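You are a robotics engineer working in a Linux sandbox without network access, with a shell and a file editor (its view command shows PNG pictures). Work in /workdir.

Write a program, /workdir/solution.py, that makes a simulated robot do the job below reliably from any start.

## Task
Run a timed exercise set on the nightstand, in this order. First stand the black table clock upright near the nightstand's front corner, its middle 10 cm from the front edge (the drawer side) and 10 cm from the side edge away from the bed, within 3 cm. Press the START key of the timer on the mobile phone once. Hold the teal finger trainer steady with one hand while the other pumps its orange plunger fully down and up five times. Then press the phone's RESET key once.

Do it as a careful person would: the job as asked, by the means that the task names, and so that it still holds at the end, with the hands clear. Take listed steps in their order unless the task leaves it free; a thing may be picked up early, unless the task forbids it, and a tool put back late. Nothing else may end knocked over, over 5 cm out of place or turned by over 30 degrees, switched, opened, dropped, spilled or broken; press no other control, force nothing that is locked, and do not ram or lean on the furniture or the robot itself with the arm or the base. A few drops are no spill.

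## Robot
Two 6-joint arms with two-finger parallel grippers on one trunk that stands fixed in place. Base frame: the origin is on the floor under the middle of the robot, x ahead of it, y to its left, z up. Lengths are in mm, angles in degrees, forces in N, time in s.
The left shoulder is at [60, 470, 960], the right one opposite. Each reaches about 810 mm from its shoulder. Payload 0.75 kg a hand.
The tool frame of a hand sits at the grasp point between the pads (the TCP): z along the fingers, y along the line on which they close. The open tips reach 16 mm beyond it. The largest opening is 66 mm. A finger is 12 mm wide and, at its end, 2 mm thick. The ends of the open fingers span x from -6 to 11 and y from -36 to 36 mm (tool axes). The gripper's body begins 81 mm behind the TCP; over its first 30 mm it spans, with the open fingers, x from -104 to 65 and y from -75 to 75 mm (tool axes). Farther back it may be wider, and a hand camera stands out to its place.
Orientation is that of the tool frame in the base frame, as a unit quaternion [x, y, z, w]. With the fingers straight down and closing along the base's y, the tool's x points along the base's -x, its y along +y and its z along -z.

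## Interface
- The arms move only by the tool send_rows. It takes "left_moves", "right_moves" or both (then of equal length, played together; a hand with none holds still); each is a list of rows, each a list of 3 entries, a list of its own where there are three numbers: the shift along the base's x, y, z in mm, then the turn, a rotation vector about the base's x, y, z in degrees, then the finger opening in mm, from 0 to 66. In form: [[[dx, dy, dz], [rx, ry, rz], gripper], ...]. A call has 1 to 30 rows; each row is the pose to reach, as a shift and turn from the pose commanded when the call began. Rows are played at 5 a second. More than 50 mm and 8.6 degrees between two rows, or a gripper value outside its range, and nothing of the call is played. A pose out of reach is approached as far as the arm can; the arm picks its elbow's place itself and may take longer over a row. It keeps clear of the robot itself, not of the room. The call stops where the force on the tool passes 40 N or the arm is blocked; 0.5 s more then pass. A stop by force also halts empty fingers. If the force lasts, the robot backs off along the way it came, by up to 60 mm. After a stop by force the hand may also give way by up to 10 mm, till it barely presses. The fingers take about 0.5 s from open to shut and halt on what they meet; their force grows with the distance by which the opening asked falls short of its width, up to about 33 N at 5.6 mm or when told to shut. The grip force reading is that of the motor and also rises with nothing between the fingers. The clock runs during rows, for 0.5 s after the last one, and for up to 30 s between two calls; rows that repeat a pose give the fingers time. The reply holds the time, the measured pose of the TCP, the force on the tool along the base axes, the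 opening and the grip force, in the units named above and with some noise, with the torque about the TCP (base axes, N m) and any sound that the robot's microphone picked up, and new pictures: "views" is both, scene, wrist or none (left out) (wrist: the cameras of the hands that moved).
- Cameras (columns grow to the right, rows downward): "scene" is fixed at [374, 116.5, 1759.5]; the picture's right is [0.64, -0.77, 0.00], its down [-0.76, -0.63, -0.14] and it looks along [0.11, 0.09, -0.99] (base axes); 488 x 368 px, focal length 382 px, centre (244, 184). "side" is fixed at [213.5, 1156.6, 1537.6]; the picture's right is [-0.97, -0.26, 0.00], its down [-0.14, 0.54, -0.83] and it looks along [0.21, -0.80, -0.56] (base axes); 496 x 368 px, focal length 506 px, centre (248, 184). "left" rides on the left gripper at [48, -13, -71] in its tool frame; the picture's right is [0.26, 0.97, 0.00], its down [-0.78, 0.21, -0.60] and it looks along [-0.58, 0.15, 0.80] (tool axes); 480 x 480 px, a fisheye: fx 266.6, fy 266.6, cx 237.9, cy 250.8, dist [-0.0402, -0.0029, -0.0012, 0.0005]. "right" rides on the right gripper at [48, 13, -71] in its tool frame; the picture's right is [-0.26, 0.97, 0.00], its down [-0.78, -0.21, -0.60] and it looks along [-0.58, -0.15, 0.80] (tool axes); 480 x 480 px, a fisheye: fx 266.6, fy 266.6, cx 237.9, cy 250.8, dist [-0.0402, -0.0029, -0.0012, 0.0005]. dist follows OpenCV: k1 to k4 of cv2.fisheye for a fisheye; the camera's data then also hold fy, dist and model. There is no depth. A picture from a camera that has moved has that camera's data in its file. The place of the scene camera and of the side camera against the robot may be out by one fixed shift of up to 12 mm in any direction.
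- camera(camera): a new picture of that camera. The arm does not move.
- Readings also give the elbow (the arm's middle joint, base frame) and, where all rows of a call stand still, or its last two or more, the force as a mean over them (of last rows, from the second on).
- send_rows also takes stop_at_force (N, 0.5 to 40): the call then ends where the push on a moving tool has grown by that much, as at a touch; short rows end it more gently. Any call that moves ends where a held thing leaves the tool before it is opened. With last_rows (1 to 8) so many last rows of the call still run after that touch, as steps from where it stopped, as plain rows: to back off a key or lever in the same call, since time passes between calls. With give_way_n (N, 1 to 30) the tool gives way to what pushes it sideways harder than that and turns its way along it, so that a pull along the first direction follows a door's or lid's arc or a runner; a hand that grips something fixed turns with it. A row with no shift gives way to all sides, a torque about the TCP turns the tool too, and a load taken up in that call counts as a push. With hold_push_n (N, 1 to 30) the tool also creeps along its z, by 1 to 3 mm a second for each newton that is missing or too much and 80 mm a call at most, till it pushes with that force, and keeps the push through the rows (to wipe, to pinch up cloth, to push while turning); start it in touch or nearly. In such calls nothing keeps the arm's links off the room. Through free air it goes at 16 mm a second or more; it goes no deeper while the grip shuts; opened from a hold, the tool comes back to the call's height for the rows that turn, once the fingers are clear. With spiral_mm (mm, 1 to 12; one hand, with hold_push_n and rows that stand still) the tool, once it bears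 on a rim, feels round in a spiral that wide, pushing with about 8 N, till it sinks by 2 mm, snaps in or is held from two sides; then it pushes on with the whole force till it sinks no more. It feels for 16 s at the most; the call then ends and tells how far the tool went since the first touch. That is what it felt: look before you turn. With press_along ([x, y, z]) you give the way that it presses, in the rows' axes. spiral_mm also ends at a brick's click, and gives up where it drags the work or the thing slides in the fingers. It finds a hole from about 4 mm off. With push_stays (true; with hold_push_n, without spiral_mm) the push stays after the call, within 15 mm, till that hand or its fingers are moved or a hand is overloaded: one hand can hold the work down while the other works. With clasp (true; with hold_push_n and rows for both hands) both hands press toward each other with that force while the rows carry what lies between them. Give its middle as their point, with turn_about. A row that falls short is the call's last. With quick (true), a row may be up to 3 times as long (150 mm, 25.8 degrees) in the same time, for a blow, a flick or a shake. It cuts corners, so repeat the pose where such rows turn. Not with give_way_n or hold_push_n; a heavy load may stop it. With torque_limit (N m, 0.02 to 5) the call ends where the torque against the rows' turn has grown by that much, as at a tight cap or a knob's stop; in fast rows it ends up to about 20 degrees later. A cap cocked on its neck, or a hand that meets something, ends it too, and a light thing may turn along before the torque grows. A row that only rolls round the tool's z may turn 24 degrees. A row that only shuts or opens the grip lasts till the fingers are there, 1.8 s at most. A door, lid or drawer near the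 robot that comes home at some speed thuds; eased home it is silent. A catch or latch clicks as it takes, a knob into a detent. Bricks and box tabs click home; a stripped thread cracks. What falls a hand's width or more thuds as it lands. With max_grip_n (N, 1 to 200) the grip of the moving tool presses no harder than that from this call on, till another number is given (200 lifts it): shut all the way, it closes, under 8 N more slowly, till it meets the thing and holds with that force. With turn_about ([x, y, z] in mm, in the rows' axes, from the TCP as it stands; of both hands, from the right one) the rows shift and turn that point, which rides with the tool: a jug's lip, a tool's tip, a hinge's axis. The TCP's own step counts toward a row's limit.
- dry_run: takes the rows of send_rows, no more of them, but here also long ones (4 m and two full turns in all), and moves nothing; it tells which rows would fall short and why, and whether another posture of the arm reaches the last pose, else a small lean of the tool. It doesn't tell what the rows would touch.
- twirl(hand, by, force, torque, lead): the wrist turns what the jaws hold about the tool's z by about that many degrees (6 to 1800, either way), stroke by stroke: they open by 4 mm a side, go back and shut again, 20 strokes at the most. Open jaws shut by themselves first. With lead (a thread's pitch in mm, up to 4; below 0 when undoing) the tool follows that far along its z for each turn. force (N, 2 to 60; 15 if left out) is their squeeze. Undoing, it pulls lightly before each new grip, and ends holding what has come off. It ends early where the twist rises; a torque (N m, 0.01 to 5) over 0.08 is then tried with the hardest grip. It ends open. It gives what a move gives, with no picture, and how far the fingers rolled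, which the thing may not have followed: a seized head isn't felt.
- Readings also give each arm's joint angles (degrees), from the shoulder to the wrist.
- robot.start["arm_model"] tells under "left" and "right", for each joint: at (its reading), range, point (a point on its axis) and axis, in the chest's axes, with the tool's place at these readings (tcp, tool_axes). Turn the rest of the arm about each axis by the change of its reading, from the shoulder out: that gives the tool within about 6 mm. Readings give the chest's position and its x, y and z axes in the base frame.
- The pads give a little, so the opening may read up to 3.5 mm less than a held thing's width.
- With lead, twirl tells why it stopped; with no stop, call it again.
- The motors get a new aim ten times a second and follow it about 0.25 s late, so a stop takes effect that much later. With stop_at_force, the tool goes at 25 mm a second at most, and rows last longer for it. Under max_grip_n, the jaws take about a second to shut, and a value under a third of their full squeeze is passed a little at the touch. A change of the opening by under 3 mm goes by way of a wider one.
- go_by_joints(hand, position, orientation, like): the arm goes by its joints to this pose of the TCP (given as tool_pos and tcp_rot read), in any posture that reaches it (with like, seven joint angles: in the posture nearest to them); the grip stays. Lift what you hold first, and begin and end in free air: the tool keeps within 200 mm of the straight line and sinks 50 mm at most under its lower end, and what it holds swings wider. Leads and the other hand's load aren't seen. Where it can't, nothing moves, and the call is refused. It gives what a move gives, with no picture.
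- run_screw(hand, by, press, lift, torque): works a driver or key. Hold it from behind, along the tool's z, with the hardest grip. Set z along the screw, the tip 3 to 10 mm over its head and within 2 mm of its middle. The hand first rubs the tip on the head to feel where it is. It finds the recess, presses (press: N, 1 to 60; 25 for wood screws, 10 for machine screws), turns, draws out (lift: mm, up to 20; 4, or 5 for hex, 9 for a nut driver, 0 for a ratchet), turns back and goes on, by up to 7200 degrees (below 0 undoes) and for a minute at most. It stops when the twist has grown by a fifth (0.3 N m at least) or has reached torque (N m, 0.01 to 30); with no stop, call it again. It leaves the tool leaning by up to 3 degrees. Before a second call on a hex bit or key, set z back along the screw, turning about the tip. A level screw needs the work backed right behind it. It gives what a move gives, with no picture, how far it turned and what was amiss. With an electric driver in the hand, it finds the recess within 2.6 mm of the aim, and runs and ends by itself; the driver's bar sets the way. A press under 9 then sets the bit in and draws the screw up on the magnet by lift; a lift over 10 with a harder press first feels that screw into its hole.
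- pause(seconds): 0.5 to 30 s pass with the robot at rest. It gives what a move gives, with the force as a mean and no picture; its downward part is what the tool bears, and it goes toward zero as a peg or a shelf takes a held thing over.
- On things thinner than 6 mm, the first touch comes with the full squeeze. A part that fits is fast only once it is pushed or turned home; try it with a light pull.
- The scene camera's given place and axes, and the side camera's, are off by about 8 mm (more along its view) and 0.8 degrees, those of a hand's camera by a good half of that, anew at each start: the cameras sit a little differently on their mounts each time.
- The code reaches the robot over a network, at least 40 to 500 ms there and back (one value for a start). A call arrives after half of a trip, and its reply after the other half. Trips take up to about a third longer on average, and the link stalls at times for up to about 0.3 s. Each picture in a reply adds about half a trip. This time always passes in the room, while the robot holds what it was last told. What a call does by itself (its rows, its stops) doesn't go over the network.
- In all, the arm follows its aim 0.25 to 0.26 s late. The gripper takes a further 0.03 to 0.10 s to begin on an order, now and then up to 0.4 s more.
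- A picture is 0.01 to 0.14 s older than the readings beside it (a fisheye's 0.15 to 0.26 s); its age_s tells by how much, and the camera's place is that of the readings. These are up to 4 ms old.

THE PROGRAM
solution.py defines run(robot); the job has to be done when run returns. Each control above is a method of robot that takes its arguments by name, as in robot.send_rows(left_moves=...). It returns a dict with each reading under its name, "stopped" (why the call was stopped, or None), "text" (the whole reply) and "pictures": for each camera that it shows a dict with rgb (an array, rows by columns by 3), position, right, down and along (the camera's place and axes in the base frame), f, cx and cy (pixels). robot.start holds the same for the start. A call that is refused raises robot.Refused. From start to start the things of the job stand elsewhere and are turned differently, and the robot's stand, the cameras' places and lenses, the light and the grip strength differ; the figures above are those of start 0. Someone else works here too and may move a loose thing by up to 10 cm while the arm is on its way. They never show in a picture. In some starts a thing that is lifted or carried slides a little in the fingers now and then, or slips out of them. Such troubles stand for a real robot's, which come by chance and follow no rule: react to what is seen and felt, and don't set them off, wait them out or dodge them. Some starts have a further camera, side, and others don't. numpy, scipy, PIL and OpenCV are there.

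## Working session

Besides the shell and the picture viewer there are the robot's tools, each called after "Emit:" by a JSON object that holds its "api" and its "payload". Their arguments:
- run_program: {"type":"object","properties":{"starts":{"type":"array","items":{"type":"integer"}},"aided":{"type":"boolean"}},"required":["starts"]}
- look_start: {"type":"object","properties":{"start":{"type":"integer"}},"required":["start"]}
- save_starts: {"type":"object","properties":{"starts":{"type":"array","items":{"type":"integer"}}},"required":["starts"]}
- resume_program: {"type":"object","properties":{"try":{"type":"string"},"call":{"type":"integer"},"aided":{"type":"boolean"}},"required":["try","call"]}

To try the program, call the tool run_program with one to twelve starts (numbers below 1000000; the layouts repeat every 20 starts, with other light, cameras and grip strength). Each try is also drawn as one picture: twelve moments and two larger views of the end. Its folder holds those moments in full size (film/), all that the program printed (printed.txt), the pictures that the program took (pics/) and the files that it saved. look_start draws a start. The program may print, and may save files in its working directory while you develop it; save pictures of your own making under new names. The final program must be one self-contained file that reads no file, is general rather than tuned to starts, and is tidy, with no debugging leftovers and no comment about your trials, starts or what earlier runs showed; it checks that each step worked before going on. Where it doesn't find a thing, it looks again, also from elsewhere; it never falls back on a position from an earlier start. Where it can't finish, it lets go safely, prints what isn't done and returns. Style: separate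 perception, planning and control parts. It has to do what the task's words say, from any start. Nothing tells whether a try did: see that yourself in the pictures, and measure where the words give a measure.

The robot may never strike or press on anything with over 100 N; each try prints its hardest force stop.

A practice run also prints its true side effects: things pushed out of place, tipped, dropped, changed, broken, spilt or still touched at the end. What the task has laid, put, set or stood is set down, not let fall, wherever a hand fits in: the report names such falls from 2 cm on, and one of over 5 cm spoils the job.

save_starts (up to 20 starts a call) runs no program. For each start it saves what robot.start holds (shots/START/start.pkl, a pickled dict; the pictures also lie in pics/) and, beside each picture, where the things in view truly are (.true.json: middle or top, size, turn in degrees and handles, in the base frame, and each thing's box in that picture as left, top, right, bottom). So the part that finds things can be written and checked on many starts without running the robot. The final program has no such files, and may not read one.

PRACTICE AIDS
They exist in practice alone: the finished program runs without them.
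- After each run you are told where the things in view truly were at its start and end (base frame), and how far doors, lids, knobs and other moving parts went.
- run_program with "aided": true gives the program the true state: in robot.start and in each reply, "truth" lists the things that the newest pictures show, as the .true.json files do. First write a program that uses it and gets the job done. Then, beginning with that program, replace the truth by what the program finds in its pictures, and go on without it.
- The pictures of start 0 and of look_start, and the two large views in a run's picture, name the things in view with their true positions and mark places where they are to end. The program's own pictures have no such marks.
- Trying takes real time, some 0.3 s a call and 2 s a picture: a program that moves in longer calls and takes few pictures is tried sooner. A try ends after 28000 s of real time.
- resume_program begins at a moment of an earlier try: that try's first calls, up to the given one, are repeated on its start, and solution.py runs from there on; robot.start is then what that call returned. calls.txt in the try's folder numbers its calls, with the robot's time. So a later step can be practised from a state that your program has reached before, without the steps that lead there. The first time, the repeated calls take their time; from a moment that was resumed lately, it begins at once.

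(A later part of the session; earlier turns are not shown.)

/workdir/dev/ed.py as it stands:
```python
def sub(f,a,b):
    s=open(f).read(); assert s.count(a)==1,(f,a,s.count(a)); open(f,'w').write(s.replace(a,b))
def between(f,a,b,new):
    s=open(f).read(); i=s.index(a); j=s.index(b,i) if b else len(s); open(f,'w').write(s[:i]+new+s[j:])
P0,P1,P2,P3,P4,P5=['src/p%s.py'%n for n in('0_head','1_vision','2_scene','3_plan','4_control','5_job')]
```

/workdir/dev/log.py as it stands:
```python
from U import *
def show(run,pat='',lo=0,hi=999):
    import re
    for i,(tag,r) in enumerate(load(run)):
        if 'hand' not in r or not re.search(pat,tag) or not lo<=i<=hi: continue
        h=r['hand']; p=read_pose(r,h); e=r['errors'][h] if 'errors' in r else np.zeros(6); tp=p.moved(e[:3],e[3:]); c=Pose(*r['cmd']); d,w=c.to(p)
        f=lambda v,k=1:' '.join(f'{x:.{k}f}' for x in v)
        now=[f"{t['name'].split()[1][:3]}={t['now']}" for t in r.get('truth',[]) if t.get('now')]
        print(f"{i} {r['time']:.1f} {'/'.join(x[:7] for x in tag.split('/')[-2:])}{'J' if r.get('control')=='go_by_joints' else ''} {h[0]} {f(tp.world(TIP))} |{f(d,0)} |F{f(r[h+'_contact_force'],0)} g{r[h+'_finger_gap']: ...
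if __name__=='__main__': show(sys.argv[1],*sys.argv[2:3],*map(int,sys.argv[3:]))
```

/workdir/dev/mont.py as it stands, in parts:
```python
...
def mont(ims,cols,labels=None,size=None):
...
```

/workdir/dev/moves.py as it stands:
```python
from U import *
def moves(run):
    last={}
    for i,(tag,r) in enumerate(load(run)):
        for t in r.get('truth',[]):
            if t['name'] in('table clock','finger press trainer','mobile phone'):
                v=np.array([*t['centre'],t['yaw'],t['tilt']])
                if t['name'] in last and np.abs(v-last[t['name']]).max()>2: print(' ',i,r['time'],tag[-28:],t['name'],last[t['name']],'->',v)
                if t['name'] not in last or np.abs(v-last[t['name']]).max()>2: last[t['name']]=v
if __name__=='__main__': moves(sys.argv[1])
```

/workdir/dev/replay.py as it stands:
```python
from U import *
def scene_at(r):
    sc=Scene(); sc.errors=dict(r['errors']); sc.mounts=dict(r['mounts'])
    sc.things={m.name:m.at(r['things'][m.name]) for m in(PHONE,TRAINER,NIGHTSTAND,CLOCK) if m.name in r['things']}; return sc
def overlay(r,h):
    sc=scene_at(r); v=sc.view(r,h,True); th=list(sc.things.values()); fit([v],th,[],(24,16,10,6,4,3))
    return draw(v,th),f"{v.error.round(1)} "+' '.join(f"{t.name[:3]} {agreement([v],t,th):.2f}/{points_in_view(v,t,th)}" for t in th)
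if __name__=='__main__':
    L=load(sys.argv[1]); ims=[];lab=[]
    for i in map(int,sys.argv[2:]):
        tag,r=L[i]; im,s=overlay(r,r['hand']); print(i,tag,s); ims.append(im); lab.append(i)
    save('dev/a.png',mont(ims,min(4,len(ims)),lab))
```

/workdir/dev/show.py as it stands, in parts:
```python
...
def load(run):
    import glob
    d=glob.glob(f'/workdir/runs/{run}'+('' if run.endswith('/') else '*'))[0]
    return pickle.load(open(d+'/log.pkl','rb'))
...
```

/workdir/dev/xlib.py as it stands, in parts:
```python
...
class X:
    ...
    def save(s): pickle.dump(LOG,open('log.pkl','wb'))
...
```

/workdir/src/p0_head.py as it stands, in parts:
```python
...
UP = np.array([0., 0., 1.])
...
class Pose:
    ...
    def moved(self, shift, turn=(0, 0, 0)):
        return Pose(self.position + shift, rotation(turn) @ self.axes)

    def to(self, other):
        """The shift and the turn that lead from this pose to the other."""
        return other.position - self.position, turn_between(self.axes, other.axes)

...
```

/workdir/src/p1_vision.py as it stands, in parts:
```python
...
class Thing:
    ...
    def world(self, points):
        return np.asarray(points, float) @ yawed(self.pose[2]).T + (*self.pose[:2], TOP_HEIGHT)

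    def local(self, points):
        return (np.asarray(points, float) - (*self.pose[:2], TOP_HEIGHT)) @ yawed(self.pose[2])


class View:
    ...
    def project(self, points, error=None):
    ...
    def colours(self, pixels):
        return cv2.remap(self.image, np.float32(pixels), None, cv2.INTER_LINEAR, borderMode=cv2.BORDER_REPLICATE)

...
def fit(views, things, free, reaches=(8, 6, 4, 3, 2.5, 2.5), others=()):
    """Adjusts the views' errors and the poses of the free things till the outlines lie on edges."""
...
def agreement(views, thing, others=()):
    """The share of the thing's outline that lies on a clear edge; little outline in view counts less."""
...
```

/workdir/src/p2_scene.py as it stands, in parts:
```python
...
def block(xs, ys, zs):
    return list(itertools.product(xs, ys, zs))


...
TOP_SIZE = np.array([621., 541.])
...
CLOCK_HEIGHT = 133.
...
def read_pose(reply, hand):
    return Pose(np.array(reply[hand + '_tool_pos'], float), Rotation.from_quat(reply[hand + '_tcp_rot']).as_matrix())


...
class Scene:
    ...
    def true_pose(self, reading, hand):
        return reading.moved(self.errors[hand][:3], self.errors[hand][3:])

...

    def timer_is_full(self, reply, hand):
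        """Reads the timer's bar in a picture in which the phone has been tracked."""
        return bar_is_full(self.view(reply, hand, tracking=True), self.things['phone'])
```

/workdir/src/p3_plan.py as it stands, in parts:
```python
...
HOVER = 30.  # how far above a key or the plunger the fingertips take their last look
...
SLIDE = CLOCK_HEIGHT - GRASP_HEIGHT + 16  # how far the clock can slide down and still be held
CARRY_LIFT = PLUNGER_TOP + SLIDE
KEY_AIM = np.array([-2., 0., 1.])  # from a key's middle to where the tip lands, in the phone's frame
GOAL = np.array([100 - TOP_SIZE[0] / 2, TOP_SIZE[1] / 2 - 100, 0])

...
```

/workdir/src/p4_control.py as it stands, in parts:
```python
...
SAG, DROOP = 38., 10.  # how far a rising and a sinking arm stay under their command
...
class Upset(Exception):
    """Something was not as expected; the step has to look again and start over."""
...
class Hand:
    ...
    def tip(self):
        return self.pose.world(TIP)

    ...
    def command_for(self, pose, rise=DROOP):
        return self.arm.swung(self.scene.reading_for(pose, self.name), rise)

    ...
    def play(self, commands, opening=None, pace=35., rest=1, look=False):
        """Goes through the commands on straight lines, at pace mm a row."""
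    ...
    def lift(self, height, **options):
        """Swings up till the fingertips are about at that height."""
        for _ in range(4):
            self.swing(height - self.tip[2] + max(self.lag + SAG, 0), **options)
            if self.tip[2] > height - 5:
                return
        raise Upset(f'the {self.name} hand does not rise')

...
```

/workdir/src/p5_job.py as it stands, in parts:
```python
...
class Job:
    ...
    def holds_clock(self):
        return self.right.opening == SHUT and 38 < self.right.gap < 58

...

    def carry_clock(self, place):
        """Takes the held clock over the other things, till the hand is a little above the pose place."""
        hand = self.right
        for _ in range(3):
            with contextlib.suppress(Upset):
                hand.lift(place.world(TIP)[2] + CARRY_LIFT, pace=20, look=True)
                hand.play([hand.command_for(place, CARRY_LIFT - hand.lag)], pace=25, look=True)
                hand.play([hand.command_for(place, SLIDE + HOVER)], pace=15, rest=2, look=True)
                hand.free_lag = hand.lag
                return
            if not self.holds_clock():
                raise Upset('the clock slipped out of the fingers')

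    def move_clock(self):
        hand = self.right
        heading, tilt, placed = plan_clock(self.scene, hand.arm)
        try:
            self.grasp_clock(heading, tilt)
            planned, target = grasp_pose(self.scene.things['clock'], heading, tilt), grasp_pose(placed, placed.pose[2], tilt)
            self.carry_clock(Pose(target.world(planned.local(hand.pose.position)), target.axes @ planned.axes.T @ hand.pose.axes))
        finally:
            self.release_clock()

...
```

View /workdir/dev/a.png

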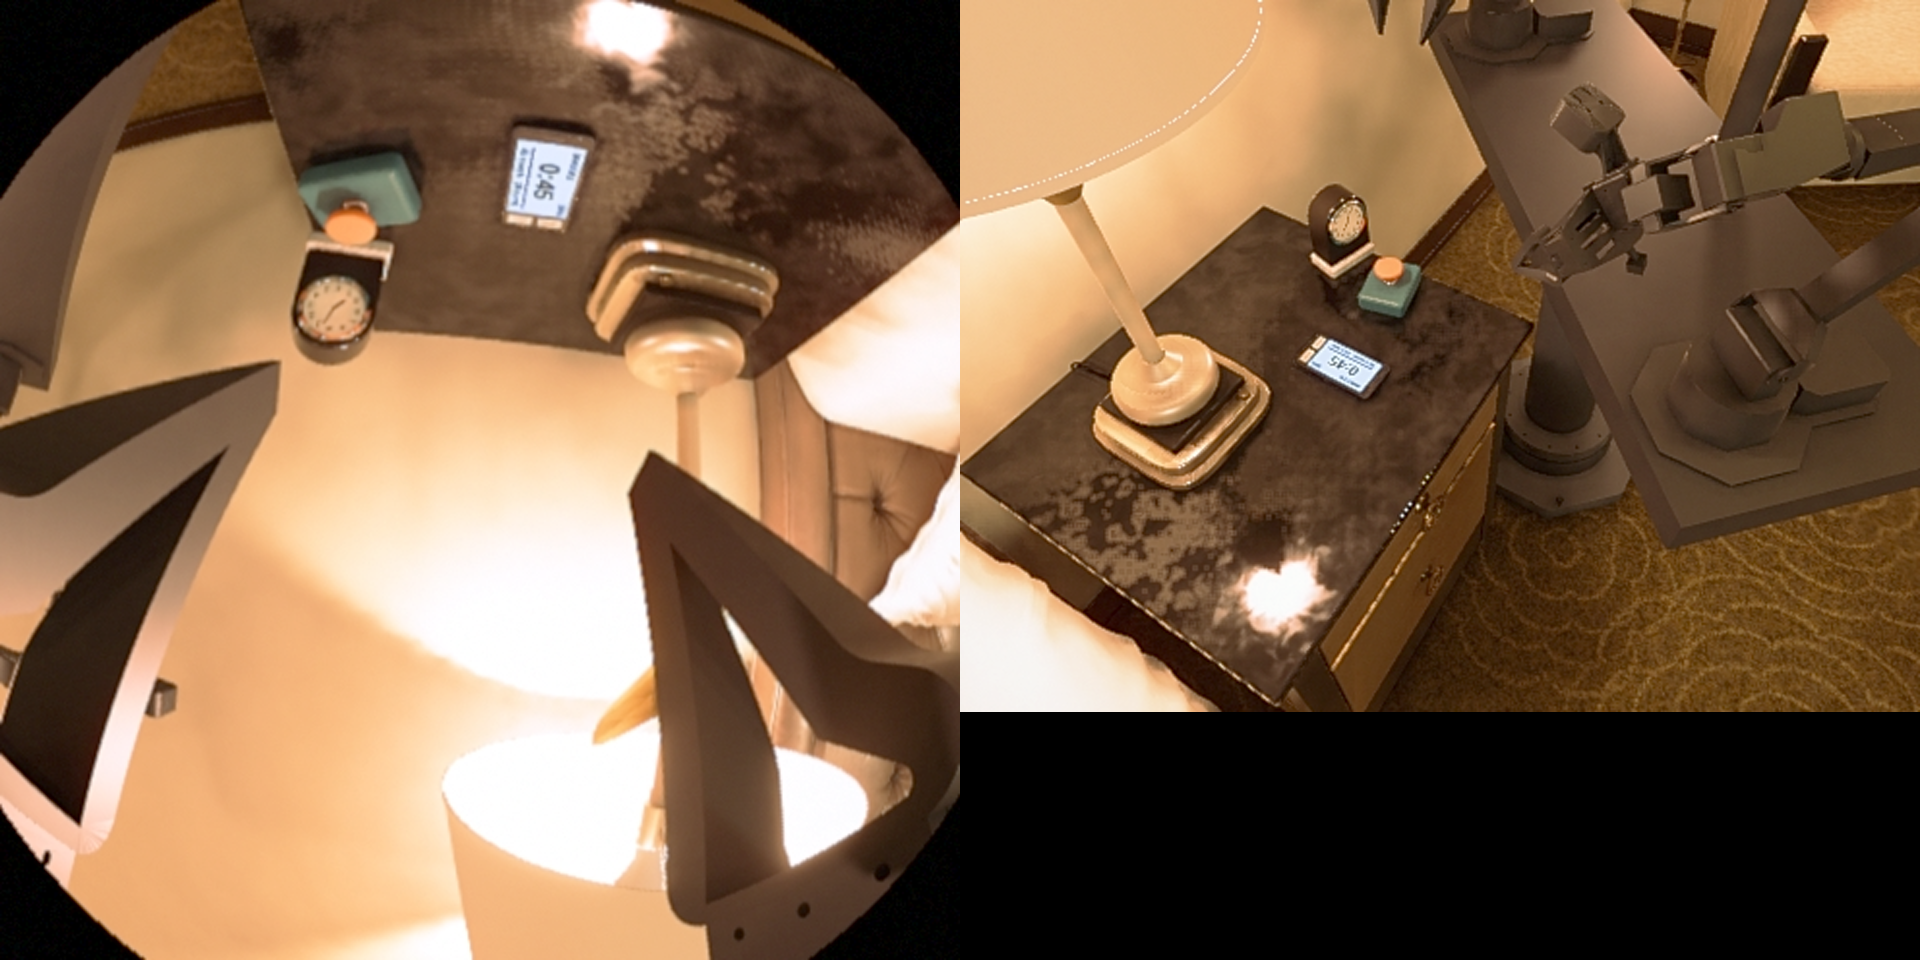

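```bash
cd /workdir && python dev/log.py 030_start42/ . 14 75 | cut -c1-200; python dev/moves.py 030_start42/; ls runs/030_start42; cat runs/030_start42/printed.txt
```

```text
15 28.4 grasp_c/travelJ r 414.7 -111.5 912.4 |-2 2 -2 |F2 1 7 g66    
16 29.5 grasp_c/travel r 415.0 -111.9 912.3 |-1 1 -2 |F2 2 6 g66    P
17 31.4 move_cl/grasp_c r 466.1 -84.1 854.0 |-4 -2 -6 |F-9 -8 4 g66    P
18 33.9 move_cl/grasp_c r 532.4 -43.5 817.8 |-4 -1 -8 |F-11 -9 6 g66    
19 36.0 move_cl/grasp_c r 533.5 -43.8 817.6 |-3 -2 -8 |F-7 -9 7 g48    P
20 38.8 lift/swing r 544.0 -34.9 935.7 |-2 -2 -35 |F-1 -0 -0 g0  stopped in row 9 (right hand): the held thing left the tool; the commanded pose is now the  P
21 40.9 move_cl/release r 544.0 -34.9 935.6 |0 0 -0 |F-2 -1 1 g66    P
22 41.9 look_ar/travelJ l 287.2 368.1 1044.5 |-1 0 -5 |F-1 -4 -4 g66    
23 43.2 look_ar/travel l 287.4 368.2 1044.8 |-1 0 -5 |F0 -4 -4 g66    
24 45.9 look_ar/travelJ r 336.4 -86.2 1037.8 |2 1 -21 |F1 0 -7 g66    
25 47.2 look_ar/travel r 336.5 -86.3 1038.4 |2 1 -21 |F2 1 -6 g66    
30 57.2 grasp_c/travelJ r 424.9 -99.4 912.2 |-2 2 -2 |F3 2 7 g66    
31 58.3 grasp_c/travel r 425.4 -100.7 911.5 |-1 0 -3 |F0 2 7 g66    P
32 60.2 move_cl/grasp_c r 475.4 -70.1 852.7 |-4 -2 -7 |F-9 -9 4 g66    P
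33 62.7 move_cl/grasp_c r 539.8 -28.2 817.9 |-5 -2 -9 |F-11 -10 5 g66    
34 64.8 move_cl/grasp_c r 541.0 -28.1 818.2 |-3 -2 -8 |F-8 -5 4 g48    P
35 67.4 lift/swing r 549.9 -19.2 922.6 |-3 -2 -48 |F-1 0 -13 g48    P
36 68.6 lift/swing r 550.1 -18.6 931.6 |-3 -1 -48 |F-0 2 -14 g48    P
37 71.8 move_cl/carry_c r 381.1 188.9 961.7 |0 -3 -20 |F-7 -20 1 g48    P
38 74.7 move_cl/carry_c r 379.9 185.4 878.5 |-0 -5 -20 |F-3 -6 1 g0  stopped in row 8 (right hand): the held thing left the tool; the commanded pose is now the  P
39 76.7 move_cl/release r 379.9 186.2 879.3 |0 1 1 |F-0 0 -1 g66    P
40 77.7 look_ar/travelJ l 287.1 368.3 1045.7 |-1 1 -4 |F-0 -0 1 g66    
41 79.0 look_ar/travel l 287.1 368.2 1045.7 |-1 0 -4 |F0 -0 -0 g66    
42 80.3 travel/withdra r 381.4 191.1 927.6 |0 1 -24 |F1 2 -8 g66    
43 82.9 look_ar/travelJ r 335.9 -81.4 1042.5 |1 6 -17 |F9 14 3 g66    
44 84.2 look_ar/travel r 335.9 -82.3 1042.5 |1 5 -17 |F9 13 2 g66    
49 95.8 hover/travelJ r 302.2 -9.4 936.0 |1 0 -2 |F2 1 4 g66    
50 97.3 hover/travel r 301.9 -10.2 935.2 |0 -1 -3 |F2 2 5 g0    P
51 99.6 prepare/hover r 394.0 59.9 830.1 |-1 -4 -8 |F-7 -12 4 g0    P
52 101.1 prepare/hover r 407.5 71.0 819.4 |-3 -4 -8 |F-6 -11 6 g0    P
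53 102.7 aim/steer r 410.2 73.6 818.9 |-3 -3 -8 |F-9 -12 6 g0    P
54 105.4 hover/travelJ l 512.3 170.4 942.7 |-4 4 -8 |F-13 9 -0 g66    
55 106.9 hover/travel l 514.4 169.2 942.6 |-2 3 -8 |F-7 6 -1 g0    P
56 109.0 press_k/hover l 554.5 143.0 829.5 |-5 3 -9 |F-16 10 2 g0    P
57 110.7 press_k/hover l 569.7 134.7 777.3 |-5 3 -9 |F-16 10 4 g0    P
58 112.2 aim/steer l 572.7 132.1 776.6 |-5 1 -9 |F-19 11 4 g0    P
59 113.7 aim/steer l 573.5 132.4 776.5 |-4 1 -9 |F-7 3 4 g0    P
60 115.2 press_k/creep l 570.4 134.5 763.3 |-2 -0 -4 |F0 -2 4 g0    
61 116.3 press_k/creep l 566.7 138.0 749.8 |-2 1 -5 |F-4 2 5 g0    
62 118.2 creep/wait l 566.8 137.9 749.4 |-2 0 -5 |F-3 2 5 g0    
63 120.1 creep/wait l 566.6 138.1 748.9 |-2 1 -5 |F-4 2 4 g0    
64 122.0 creep/wait l 566.3 138.6 748.5 |-3 1 -6 |F-3 3 4 g0    
65 123.9 creep/wait l 566.2 138.8 748.0 |-3 1 -6 |F-3 2 4 g0    
66 125.8 creep/wait l 566.2 138.8 747.4 |-3 1 -7 |F-4 2 4 g0    
67 127.7 creep/wait l 566.1 138.9 747.1 |-3 1 -7 |F-3 3 4 g0    
68 129.6 creep/wait l 566.1 139.0 746.9 |-3 2 -7 |F-3 2 4 g0  sta=0.1   
69 131.6 creep/wait l 566.1 139.0 746.7 |-3 2 -8 |F-3 2 2 g0  sta=0.2   
70 133.4 creep/wait l 566.1 139.0 746.5 |-3 2 -8 |F-4 2 4 g0  sta=0.4   
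71 135.3 creep/wait l 566.0 139.0 746.4 |-3 2 -8 |F-2 2 3 g0  sta=0.6   
72 137.2 creep/wait l 566.0 139.2 746.2 |-3 2 -8 |F-3 1 4 g0 click sta=0.7   
73 143.6 creep/wait l 566.0 139.2 745.9 |-3 2 -8 |F-2 0 3 g0  sta=1.0   
74 145.1 lift/swing l 574.3 133.6 779.9 |-8 5 -35 |F3 -2 -8 g0    P
  20 38.8 clock/carry_clock/lift/swing table clock [ 525.  -50.  802. -149.    0.] -> [ 533.  -34.  802. -147.    0.]
  35 67.4 clock/carry_clock/lift/swing table clock [ 533.  -34.  802. -147.    0.] -> [ 544.  -22.  860. -147.    7.]
  36 68.6 clock/carry_clock/lift/swing table clock [ 544.  -22.  860. -147.    7.] -> [ 544.  -21.  869. -147.    8.]
  37 71.8 clock/move_clock/carry_clock table clock [ 544.  -21.  869. -147.    8.] -> [ 373.  187.  901. -136.    9.]
  38 74.7 clock/move_clock/carry_clock table clock [ 373.  187.  901. -136.    9.] -> [ 377.  185.  802. -138.    0.]
calls.txt
film
film.png
log.pkl
pics
printed.txt
solution.py
Setback: the clock slipped out of the fingers.
Setback: the clock slipped out of the fingers.
```

```bash
cd /workdir && cat > dev/tslide.py <<'E'
from rep import *
def clock(r):
    for t in r.get('truth',[]):
        if t['name']=='table clock': return t
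for a in sys.argv[1:]:
  for d in sorted(glob.glob(f'runs/{a}*')):
    run=d[5:]+'/'
    try: L=load(run)
    except Exception: continue
    out=[]; ref=None
    for i,(t,r) in enumerate(L):
        if r.get('hand')!='right' or 'clock' not in t or 'errors' not in r: continue
        c=clock(r) if r.get('pictures') else None
        if c is None: continue
        p=read_pose(r,'right'); loc=p.local(c['centre'])
        if 'grasp_clock' in t:
            if r['right_finger_gap']<60: ref=loc; out.append(f"|| grip {r['right_gripper_force']:.0f}N")
            continue
        if ref is None: continue
        dd=p.axes@(loc-ref)
        out.append(f"{t.split('/')[-1][:5]}:{dd[2]:.0f}/{np.hypot(*dd[:2]):.0f}/t{c['tilt']}/f{r['right_gripper_force']:.0f}{'!' if r.get('stopped') else ''}")
        if 'release' in t: ref=None
    print(run,*out)
E
python dev/tslide.py 025 026 027 028 029 030
```

```text
025_start0/ || grip 33N swing:-0/0/t7/f33 swing:1/1/t8/f33 carry:-0/1/t9/f33 carry:-0/1/t1/f34 relea:-1/1/t0/f0
026_start1/ || grip 29N swing:-1/1/t6/f29 swing:-1/1/t7/f28 carry:-0/0/t9/f29 carry:0/0/t2/f29 relea:9/3/t0/f0
026_start19/ || grip 32N swing:0/0/t7/f33 swing:-0/1/t8/f33 carry:1/1/t12/f33 carry:1/2/t4/f33 relea:10/3/t0/f0
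026_start2/ || grip 32N swing:-1/0/t7/f33 carry:-3/1/t9/f32 carry:-3/0/t2/f32 relea:-3/1/t0/f0
026_start3/ || grip 27N swing:-2/1/t7/f27 swing:-2/0/t8/f27 carry:1/6/t10/f27 carry:1/6/t3/f27 relea:1/5/t0/f0
026_start5/ || grip 26N swing:-1/0/t6/f26 swing:-1/0/t7/f26 carry:1/1/t9/f26 carry:-0/0/t2/f26 relea:-0/1/t0/f0
026_start6/
027_start10/ || grip 31N swing:-1/0/t6/f31 swing:-1/0/t7/f31 carry:1/1/t10/f31 carry:0/1/t3/f31 relea:0/1/t0/f0
027_start11/ || grip 25N swing:-1/1/t7/f25 swing:-0/1/t8/f25 carry:-1/3/t9/f25 carry:-1/3/t2/f25 relea:8/4/t0/f0
027_start13/ || grip 29N swing:-2/1/t7/f29 swing:-2/0/t7/f30 carry:0/1/t10/f29 carry:0/1/t4/f29 relea:9/2/t0/f0
027_start14/ || grip 33N swing:-1/1/t7/f33 carry:3/5/t9/f33 carry:2/5/t3/f33 relea:9/5/t0/f0
027_start4/ || grip 34N swing:1/1/t7/f33 swing:0/0/t8/f33 carry:-2/2/t7/f32 carry:-2/3/t2/f33 relea:1/4/t0/f0
027_start6/ || grip 32N swing:1/1/t7/f33 swing:1/1/t8/f33 carry:-2/2/t8/f34 carry:-3/2/t2/f32 relea:-4/2/t0/f0
027_start7/ || grip 21N swing:-0/0/t6/f21 swing:0/1/t6/f21 carry:-1/1/t9/f21 carry:-1/0/t2/f21 relea:-2/1/t0/f0
027_start8/ || grip 33N swing:-1/1/t7/f33 swing:-1/1/t7/f33 carry:0/0/t9/f33 carry:-6/0/t3/f33 relea:-8/1/t0/f0
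027_start9/ || grip 30N swing:0/0/t7/f30 swing:-0/0/t8/f30 carry:2/1/t10/f30 carry:1/3/t3/f30 relea:1/3/t0/f0
028_start12/ || grip 28N swing:-0/1/t7/f28 swing:-0/1/t7/f28 carry:-1/4/t10/f28 carry:-0/5/t3/f28 relea:5/5/t0/f0
028_start15/ || grip 28N swing:1/1/t6/f28 swing:1/1/t7/f28 carry:0/5/t13/f28 carry:-0/4/t5/f28 relea:3/5/t0/f0
028_start21/ || grip 33N swing:-1/1/t6/f33 swing:-1/1/t7/f33 carry:-3/0/t10/f33 carry:-3/1/t3/f33 relea:8/1/t0/f0
028_start22/ || grip 33N swing:-0/0/t7/f33 swing:-0/0/t8/f33 carry:1/1/t9/f33 carry:3/1/t2/f34 relea:7/2/t0/f0
028_start23/ || grip 30N swing:-2/2/t7/f30 swing:-2/1/t8/f30 carry:1/6/t10/f30 carry:2/5/t3/f30 relea:11/6/t0/f0
028_start24/ || grip 22N swing:-90/2/t0/f18! relea:-90/2/t0/f0 || grip 22N swing:0/1/t6/f23 swing:1/1/t7/f23 carry:-4/1/t8/f23 carry:-5/2/t2/f22 relea:3/4/t0/f0
028_start25/ || grip 30N swing:-0/0/t6/f29 swing:-0/0/t7/f29 carry:1/1/t10/f29 carry:1/0/t3/f30 relea:1/1/t0/f0
028_start26/ || grip 28N swing:2/1/t7/f28 swing:1/0/t8/f28 carry:2/3/t9/f28 carry:0/3/t3/f28 relea:-1/3/t0/f0
028_start27/ || grip 32N swing:1/0/t6/f32 swing:1/1/t7/f32 carry:0/0/t9/f32 carry:-0/1/t2/f32 relea:-1/1/t0/f0
028_start28/ || grip 33N swing:-0/0/t7/f33 swing:0/0/t7/f33 carry:1/1/t9/f33 carry:1/1/t2/f32 relea:1/0/t0/f0
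029_start29/ || grip 33N swing:-1/0/t7/f33 swing:-1/1/t8/f33 carry:2/1/t9/f34 carry:1/3/t2/f33 relea:0/2/t0/f0
029_start30/ || grip 32N swing:-1/0/t6/f33 swing:-1/1/t7/f33 carry:-0/1/t10/f33 carry:0/1/t3/f33 relea:0/1/t0/f0
029_start31/ || grip 28N swing:1/1/t6/f28 swing:-0/1/t7/f28 carry:-7/3/t10/f28 carry:-8/2/t3/f28 relea:-3/4/t0/f0
029_start32/ || grip 32N swing:0/1/t7/f32 swing:-1/1/t8/f32 carry:-2/5/t10/f32 carry:-1/6/t3/f32 relea:6/4/t0/f0
029_start33/ || grip 33N swing:-89/4/t0/f25! relea:-88/4/t0/f0 || grip 33N swing:-44/2/t2/f34 swing:-43/2/t3/f34 carry:-43/1/t7/f33 carry:-42/4/t0/f33 relea:10/9/t0/f0
029_start34/ || grip 34N swing:-1/0/t7/f33 carry:3/6/t9/f33 carry:3/5/t2/f34 relea:6/6/t0/f0
029_start35/ || grip 33N swing:1/0/t6/f34 swing:1/1/t7/f33 carry:-8/5/t13/f33 carry:-9/4/t6/f33 relea:-3/10/t0/f0
029_start36/ || grip 30N swing:1/0/t7/f30 carry:-1/4/t7/f30 carry:-2/4/t2/f30 relea:1/5/t0/f0
029_start37/ || grip 33N swing:-1/0/t7/f33 swing:-1/1/t8/f33 carry:-5/1/t10/f33 carry:-9/1/t4/f33 relea:2/5/t0/f0
029_start38/ || grip 22N swing:1/1/t7/f22 swing:0/0/t8/f22 carry:-6/5/t8/f22 carry:-7/5/t2/f22 relea:-6/4/t0/f0
029_start40/ || grip 33N swing:0/0/t8/f33 carry:-1/2/t8/f33 carry:-1/0/t2/f33 relea:-2/0/t0/f0
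029_start43/ || grip 33N swing:-2/1/t7/f33 swing:-1/1/t8/f33 carry:-5/6/t10/f33 carry:-4/5/t2/f33 relea:0/6/t0/f0
030_start15/ || grip 28N swing:-0/1/t8/f28 swing:-0/1/t9/f28 carry:-1/4/t15/f28 carry:-1/3/t8/f28 relea:4/9/t0/f0
030_start24/ || grip 23N swing:-39/1/t5/f23 swing:-38/0/t6/f23 carry:-41/4/t6/f24 carry:-41/6/t3/f23 relea:-36/5/t0/f0
030_start33/ || grip 33N swing:-1/0/t8/f33 swing:-2/1/t9/f33 carry:0/2/t12/f33 carry:1/2/t5/f33 relea:6/3/t0/f0
030_start39/ || grip 27N swing:-0/1/t9/f27 swing:0/1/t10/f27 carry:-0/1/t13/f27 carry:1/2/t7/f26 relea:6/3/t0/f0
030_start41/ || grip 33N swing:-1/1/t8/f33 swing:-2/1/t9/f33 carry:-0/0/t11/f33 carry:-0/1/t4/f33 relea:4/1/t0/f0
030_start42/ || grip 34N swing:-118/7/t0/f24! relea:-117/7/t0/f0 || grip 33N swing:-46/1/t7/f33 swing:-46/2/t8/f33 carry:-45/4/t9/f33 carry:-61/8/t0/f26! relea:-62/7/t0/f0
030_start44/ || grip 32N swing:1/1/t9/f32 swing:1/2/t10/f32 carry:-1/1/t9/f32 carry:-6/2/t4/f32 relea:-3/3/t0/f0
030_start45/ || grip 23N swing:1/0/t8/f23 swing:1/0/t9/f23 carry:2/1/t11/f23 carry:2/1/t5/f23 relea:0/1/t0/f0
030_start46/ || grip 33N swing:0/1/t9/f33 carry:0/2/t11/f33 carry:-1/2/t5/f33 relea:-1/2/t0/f0
030_start47/ || grip 22N swing:0/1/t8/f21 swing:1/1/t9/f21 carry:1/1/t11/f21 carry:1/1/t4/f21 relea:-0/1/t0/f0
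```

```bash
cd /workdir && python - <<'E'
import sys; sys.path.insert(0,'dev')
from rep import *
ims=[];lab=[]
for run,idx in (('030_start42/',(34,35,37,38)),('030_start24/',(19,20,21,22)),('030_start46/',(19,20,21,22))):
    L=load(run)
    for i in idx:
        r=L[i][1]
        if 'right' in r.get('pictures',{}): ims.append(gam(np.float32(r['pictures']['right']['rgb']))); lab.append(f'{run[4:-1]} {i} {L[i][0][-12:]}')
save('dev/a.png',mont(ims,4,lab))
E
```

```text
(no output)
```

View /workdir/dev/a.png

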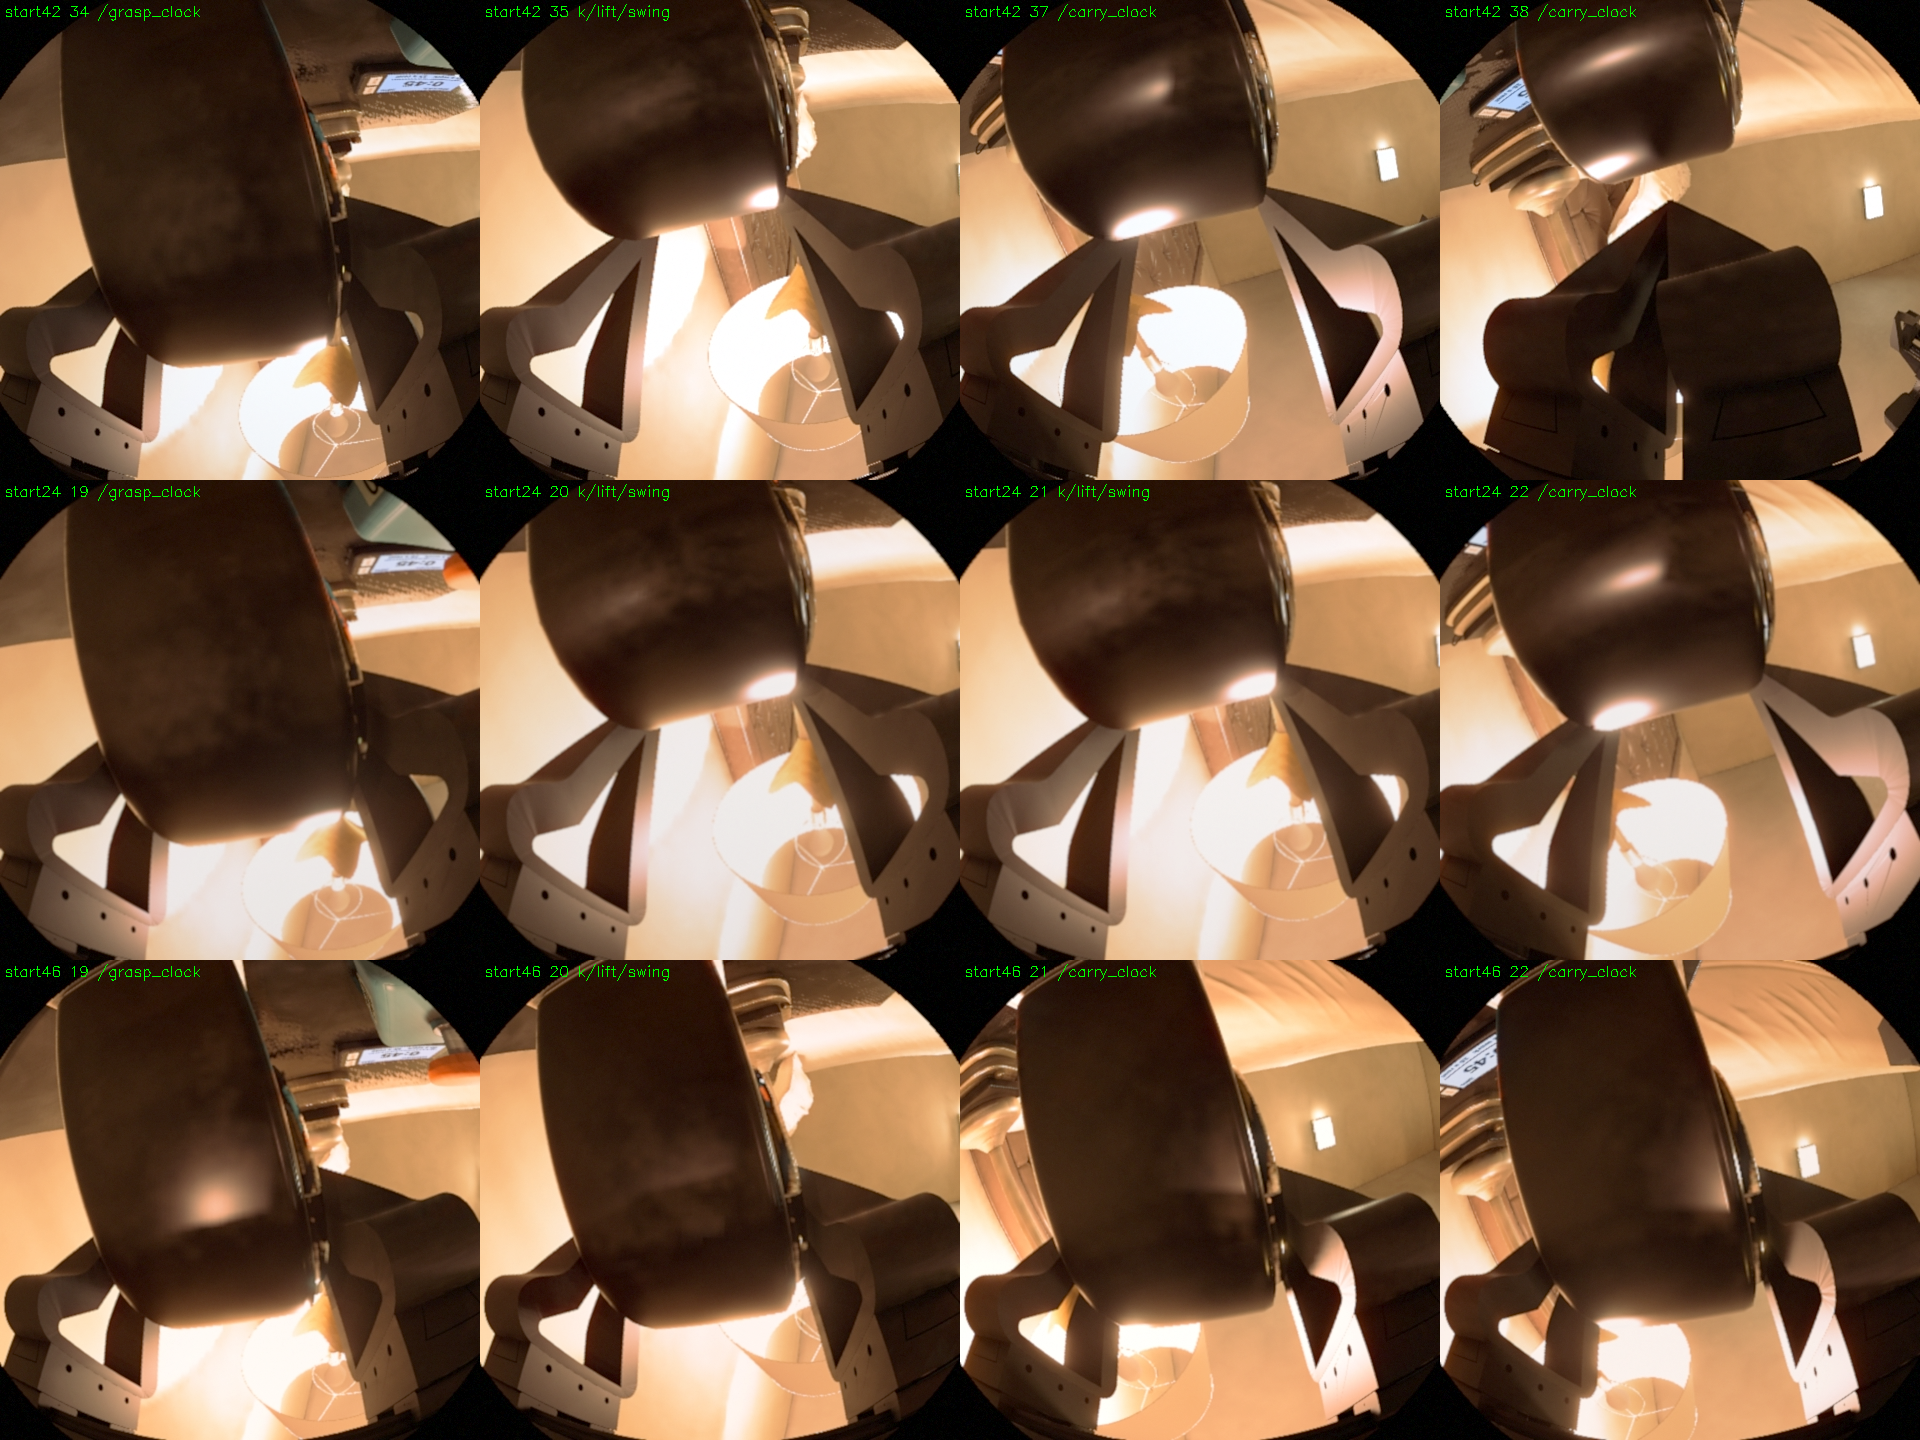

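```bash
cd /workdir && cat > dev/tslide2.py <<'E'
from rep import *
from tslide import clock
def slide(sc,reply,hand,grasp):
    view, clock, scores = sc.view(reply, hand), sc.things['clock'], {}
    for s in range(0, 50, 8):
        view.expected = view.error = np.concatenate(read_pose(reply, hand).to(grasp.moved(s * UP)))
        fit([view], [clock], [], (16, 10, 6, 4, 3))
        scores[s+view.error[2]-view.expected[2]] = agreement([view], clock)
    b=max(scores, key=scores.get)
    return b,scores[b],max([v for k,v in scores.items() if abs(k-b)>15],default=0)
def dark(sc,reply,hand,grasp):
    view, clock = sc.view(reply, hand), sc.things['clock']
    view.error = np.concatenate(read_pose(reply, hand).to(grasp))
    pts=clock.world(block(np.linspace(-12,12,7),np.linspace(-12,12,7),(CLOCK_HEIGHT-14,CLOCK_HEIGHT-10)))
    return np.median(view.colours(view.project(pts)[None]).mean(2)), np.median(view.image[view.usable>0].mean(1))
for a in ARGS:
  for d in sorted(glob.glob(f'runs/{a}*')):
    run=d[5:]+'/'; L=load(run); out=[]; ref=None
    for i,(t,r) in enumerate(L):
        if r.get('hand')!='right' or 'clock' not in t or 'errors' not in r or 'right' not in r.get('pictures',{}): continue
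        c=clock(r); p=read_pose(r,'right'); loc=p.local(c['centre']); sc=scene_at(r)
        if 'grasp_clock' in t:
            if r['right_finger_gap']<60: ref=loc; grasp=sc.true_pose(p,'right'); out.append('|| %.0f/%.0f'%dark(sc,r,'right',grasp))
            continue
        if ref is None or 'lift' not in t or r['stopped']: continue
        dd=p.axes@(loc-ref)
        out.append(f"[true {-dd[2]:.0f}: "+'%.0f %.2f %.2f'%slide(sc,r,'right',grasp)+' dark %.0f/%.0f]'%dark(sc,r,'right',grasp))
    print(run,*out)
E
sed -i 's/^from tslide import clock/ARGS=sys.argv[1:]; sys.argv[1:]=[]\nfrom tslide import clock/' dev/tslide2.py; python dev/tslide2.py 026 027 028 029 030
```

```text
026_start1/ || 16/22 [true 1: -1 0.76 0.55 dark 22/25] [true 1: -1 0.77 0.58 dark 23/26]
026_start19/ || 27/39 [true -0: -2 0.79 0.51 dark 25/45] [true 0: -2 0.79 0.49 dark 21/40]
026_start2/ || 13/21 [true 1: -1 0.79 0.61 dark 14/30]
026_start3/ || 41/41 [true 2: -1 0.76 0.53 dark 30/38] [true 2: -1 0.75 0.52 dark 23/32]
026_start5/ || 22/43 [true 1: -1 0.73 0.57 dark 29/47] [true 1: -1 0.75 0.56 dark 26/43]
026_start6/
027_start10/ || 15/20 [true 1: -1 0.71 0.46 dark 17/20] [true 1: -1 0.71 0.45 dark 17/20]
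027_start11/ || 16/28 [true 1: 0 0.74 0.56 dark 16/24] [true 0: 0 0.73 0.57 dark 17/25]Traceback (most recent call last):
  File "/workdir/dev/tslide2.py", line 19, in <module>
    run=d[5:]+'/'; L=load(run); out=[]; ref=None
                     ~~~~^^^^^
  File "/workdir/dev/show.py", line 6, in load
    return pickle.load(open(d+'/log.pkl','rb'))
                       ~~~~^^^^^^^^^^^^^^^^^^^
FileNotFoundError: [Errno 2] No such file or directory: '/workdir/runs/027_start12//log.pkl'
```

```bash
cd /workdir && sed -i "s#for d in sorted(glob.glob(f'runs/{a}\*')):#for d in [x[:-8] for x in sorted(glob.glob(f'runs/{a}*/log.pkl'))]:#" dev/tslide2.py; python dev/tslide2.py 027 028 029 030
```

```text
027_start10/ || 15/20 [true 1: -1 0.71 0.46 dark 17/20] [true 1: -1 0.71 0.45 dark 17/20]
027_start11/ || 16/28 [true 1: 0 0.74 0.56 dark 16/24] [true 0: 0 0.73 0.57 dark 17/25]
027_start13/ || 18/30 [true 2: -1 0.78 0.54 dark 12/23] [true 2: -1 0.78 0.54 dark 14/27]
027_start14/ || 14/23 [true 1: -2 0.76 0.59 dark 19/25]
027_start4/ || 15/20 [true -1: -1 0.77 0.57 dark 14/19] [true -0: -1 0.77 0.57 dark 13/19]
027_start6/ || 14/29 [true -1: -2 0.81 0.63 dark 11/25] [true -1: -2 0.80 0.63 dark 15/31]
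027_start7/ || 14/19 [true 0: -2 0.74 0.57 dark 18/22] [true -0: -2 0.74 0.57 dark 19/24]
027_start8/ || 20/29 [true 1: -2 0.79 0.63 dark 21/38] [true 1: -2 0.78 0.62 dark 20/37]
027_start9/ || 16/37 [true -0: -1 0.75 0.61 dark 25/47] [true 0: -1 0.76 0.61 dark 22/43]
028_start12/ || 23/27 [true 0: -0 0.74 0.56 dark 21/25] [true 0: -0 0.75 0.55 dark 18/23]
028_start15/ || 15/31 [true -1: -2 0.68 0.60 dark 20/43] [true -1: -2 0.67 0.62 dark 23/47]
028_start21/ || 16/19 [true 1: -2 0.75 0.56 dark 21/23] [true 1: -2 0.76 0.56 dark 20/24]
028_start22/ || 13/24 [true 0: -1 0.74 0.62 dark 13/35] [true 0: -1 0.75 0.60 dark 13/36]
028_start23/ || 40/38 [true 2: 0 0.79 0.52 dark 30/36] [true 2: 0 0.80 0.50 dark 34/42]
028_start24/ || 16/21 || 16/21 [true -0: -2 0.75 0.58 dark 18/23] [true -1: -2 0.76 0.57 dark 17/23]
028_start25/ || 15/31 [true 0: -1 0.72 0.63 dark 24/36] [true 0: -1 0.72 0.60 dark 23/33]
028_start26/ || 14/41 [true -2: -1 0.73 0.66 dark 18/53] [true -1: -1 0.65 0.64 dark 16/49]
028_start27/ || 13/24 [true -1: -1 0.76 0.61 dark 20/35] [true -1: -2 0.76 0.64 dark 19/35]
028_start28/ || 19/23 [true 0: -0 0.74 0.51 dark 22/27] [true -0: -1 0.76 0.50 dark 16/20]
029_start29/ || 15/23 [true 1: -1 0.80 0.51 dark 13/28] [true 1: -1 0.81 0.51 dark 9/22]
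029_start30/ || 13/29 [true 1: -0 0.71 0.63 dark 20/51] [true 1: -1 0.69 0.61 dark 19/53]
029_start31/ || 12/29 [true -1: -1 0.76 0.62 dark 17/38] [true 0: -1 0.76 0.63 dark 17/37]
029_start32/ || 17/36 [true -0: -1 0.74 0.61 dark 21/44] [true 1: -1 0.75 0.63 dark 16/37]
029_start33/ || 12/18 || 12/19 [true 44: 42 0.64 0.23 dark 210/99] [true 43: 42 0.63 0.23 dark 226/108]
029_start34/ || 12/21 [true 1: -1 0.73 0.66 dark 16/38]
029_start35/ || 16/26 [true -1: -2 0.76 0.63 dark 20/31] [true -1: -2 0.77 0.60 dark 19/33]
029_start36/ || 17/26 [true -1: -1 0.77 0.53 dark 16/28]
029_start37/ || 15/21 [true 1: -2 0.78 0.59 dark 17/25] [true 1: -2 0.78 0.55 dark 17/26]
029_start38/ || 20/34 [true -1: -1 0.73 0.56 dark 29/38] [true -0: -1 0.74 0.54 dark 29/38]
029_start40/ || 20/33 [true -0: 0 0.72 0.56 dark 24/37]
029_start43/ || 30/26 [true 2: -1 0.74 0.53 dark 23/28] [true 1: -1 0.74 0.53 dark 22/28]
030_start15/ || 15/27 [true 0: -3 0.72 0.60 dark 19/40] [true 0: -3 0.72 0.62 dark 18/43]
030_start24/ || 16/22 [true 39: 39 0.69 0.35 dark 216/116] [true 38: 39 0.69 0.33 dark 228/121]
030_start33/ || 13/19 [true 1: -1 0.80 0.48 dark 8/14] [true 2: -1 0.80 0.53 dark 8/16]
030_start39/ || 19/36 [true 0: -2 0.78 0.51 dark 18/45] [true -0: -1 0.79 0.51 dark 18/43]
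030_start41/ || 16/21 [true 1: -0 0.73 0.52 dark 16/19] [true 2: -1 0.79 0.57 dark 15/20]
030_start42/ || 14/22 || 12/19 [true 46: 44 0.73 0.38 dark 223/110] [true 46: 44 0.73 0.38 dark 250/113]
030_start44/ || 13/23 [true -1: -2 0.77 0.63 dark 14/37] [true -1: -1 0.77 0.64 dark 12/37]
030_start45/ || 18/35 [true -1: -2 0.79 0.60 dark 20/32] [true -1: -2 0.80 0.61 dark 20/33]
030_start46/ || 17/42 [true -0: -1 0.67 0.60 dark 14/46]
030_start47/ || 15/19 [true -0: -1 0.74 0.58 dark 21/24] [true -1: -1 0.77 0.57 dark 17/20]
```

```bash
cd /workdir && python - <<'E'
import sys; sys.path.insert(0,'dev')
from ed import *
sub(P2,'''    def timer_is_full(self, reply, hand):''','''    def clock_fills_jaws(self, reply, hand):
        """Whether the black clock is seen above the grasp point, rather than the room behind it."""
        view = self.view(reply, hand)
        patch = read_pose(reply, hand).position + block(range(-10, 11, 4), range(-10, 11, 4), (20,))
        return np.percentile(view.colours(view.project(patch)[None]).mean(2), 35) < 90

    def timer_is_full(self, reply, hand):''')
sub(P3,"GOAL = np.array([100 - TOP_SIZE[0] / 2, TOP_SIZE[1] / 2 - 100, 0])","GOAL = np.array([-215., 170., 0.])  # the clock's place, 10 cm in from two edges, in the nightstand's frame")
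between(P5,"    def carry_clock(self, place):","    def move_clock(self):",'''    def lift_clock(self):
        """A clock that has slid down to the fingertips had better be set back and gripped anew."""
        hand = self.right
        hand.lift(hand.tip[2] + CARRY_LIFT, pace=20, look=True)
        if self.slides < 3 and not self.scene.clock_fills_jaws(self.link.reply, hand.name):
            self.slides += 1
            raise Upset('the clock slid in the fingers')

    def carry_clock(self, place):
        """Takes the lifted clock over the other things, till the hand is a little above the pose place."""
        hand = self.right
        for _ in range(3):
            with contextlib.suppress(Upset):
                hand.play([hand.command_for(place, CARRY_LIFT + SAG + WEIGHT_SAG)], pace=25, look=True)
                hand.play([hand.command_for(place, SLIDE + HOVER)], pace=15, rest=2, look=True)
                hand.free_lag = hand.lag
                return
            if not self.holds_clock():
                raise Upset('the clock slipped out of the fingers')

''')
E
grep -n "free_lag" src/*.py; for r in 030_start46 030_start45 030_start39; do python dev/log.py $r/ 'clock' | sed -n 5,16p; done
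```

```text
src/p4_control.py:36:        self.free_lag = 0.  # the lag when it last came down through free air
src/p4_control.py:69:        return self.lag - self.free_lag
src/p4_control.py:151:        self.free_lag = self.lag
src/p4_control.py:192:                self.free_lag = self.lag
src/p5_job.py:96:                hand.free_lag = hand.lag
19 35.8 move_cl/grasp_c r 474.6 -5.6 817.9 |-2 -3 -7 |F-8 -8 6 g48    P
20 38.3 lift/swing r 481.5 6.2 926.0 |-3 -3 -45 |F1 2 -14 g48    P
21 41.4 move_cl/carry_c r 347.1 229.9 956.1 |1 -2 -22 |F-7 -16 7 g48    P
22 43.7 move_cl/carry_c r 344.4 227.0 881.8 |-1 -2 -16 |F-1 -4 3 g48    P
23 45.5 release/bear r 344.6 224.2 862.1 |-1 -3 -17 |F-4 -8 6 g48    
24 47.1 release/bear r 343.8 221.3 843.5 |-0 -3 -16 |F-3 -6 4 g48    
25 48.7 release/bear r 341.7 219.2 827.1 |-1 -3 -14 |F1 2 1 g48    
26 50.4 release/bear r 340.6 218.1 818.7 |-2 -1 -6 |F-3 -4 9 g48    
27 51.6 release/bear r 340.7 217.9 818.1 |-1 -0 1 |F-3 -4 11 g48    
28 54.1 move_cl/release r 340.8 217.7 817.9 |-1 -0 1 |F-0 -2 1 g65    P
29 55.0 look_ar/travelJ l 287.8 369.1 1045.9 |-2 1 -4 |F-7 -2 -8 g66    
30 56.3 look_ar/travel l 287.9 369.2 1045.9 |-2 1 -4 |F-7 -3 -7 g66    
19 34.1 move_cl/grasp_c r 616.1 -33.2 817.3 |-5 -2 -10 |F-10 -7 7 g48    P
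20 36.6 lift/swing r 627.1 -24.4 913.7 |-2 -0 -56 |F-3 -2 -12 g48    P
21 37.7 lift/swing r 628.0 -23.6 931.2 |-1 1 -56 |F6 4 -12 g48    P
22 40.7 move_cl/carry_c r 459.7 189.8 965.9 |2 -3 -22 |F-10 -16 7 g48    P
23 42.9 move_cl/carry_c r 457.1 185.9 875.1 |0 -5 -22 |F-7 -11 8 g48    P
24 44.5 release/bear r 455.9 185.5 864.8 |0 -3 -14 |F3 2 0 g48    
25 45.7 release/bear r 454.7 183.7 850.2 |-0 -3 -18 |F-2 -4 4 g48    
26 47.0 release/bear r 453.7 181.7 836.6 |-0 -4 -17 |F-3 -8 5 g48    
27 48.6 release/bear r 452.2 179.8 826.0 |-1 -3 -14 |F1 1 2 g48    
28 49.8 release/bear r 451.4 177.8 816.0 |-1 -4 -14 |F-3 -6 5 g48    
29 51.0 release/bear r 451.3 178.0 815.9 |0 -2 -4 |F-1 -6 8 g48    
30 54.0 move_cl/release r 451.2 179.2 816.9 |-0 -1 -3 |F3 5 -2 g66    P
19 33.4 move_cl/grasp_c r 525.8 -38.7 814.6 |-7 -2 -9 |F-13 -13 4 g66    
20 35.5 move_cl/grasp_c r 527.2 -38.8 814.8 |-6 -2 -9 |F-10 -8 5 g48    P
21 38.0 lift/swing r 538.4 -29.3 920.3 |-5 -3 -46 |F2 -1 -13 g48    P
22 39.1 lift/swing r 539.3 -29.6 927.8 |-4 -3 -46 |F9 6 -8 g48    P
23 42.2 move_cl/carry_c r 343.4 153.7 957.8 |-0 -3 -17 |F-6 -18 -1 g48    P
24 44.5 move_cl/carry_c r 340.4 148.3 878.3 |-2 -5 -16 |F-5 -12 1 g48    P
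25 46.2 release/bear r 339.4 145.9 861.7 |-2 -4 -14 |F-3 -5 0 g48    
26 47.7 release/bear r 337.8 143.0 843.8 |-2 -4 -16 |F-7 -19 1 g48    
27 49.5 release/bear r 337.9 140.3 831.3 |-1 -3 -10 |F1 4 3 g48    
28 50.9 release/bear r 335.9 137.7 817.6 |-2 -3 -12 |F-1 -3 1 g48    
29 52.3 release/bear r 335.8 136.9 814.2 |-1 -1 -1 |F-3 -10 8 g48    
30 54.0 move_cl/release r 334.0 135.8 807.4 |-3 -2 -8 |F-4 -10 4 g66    P
```

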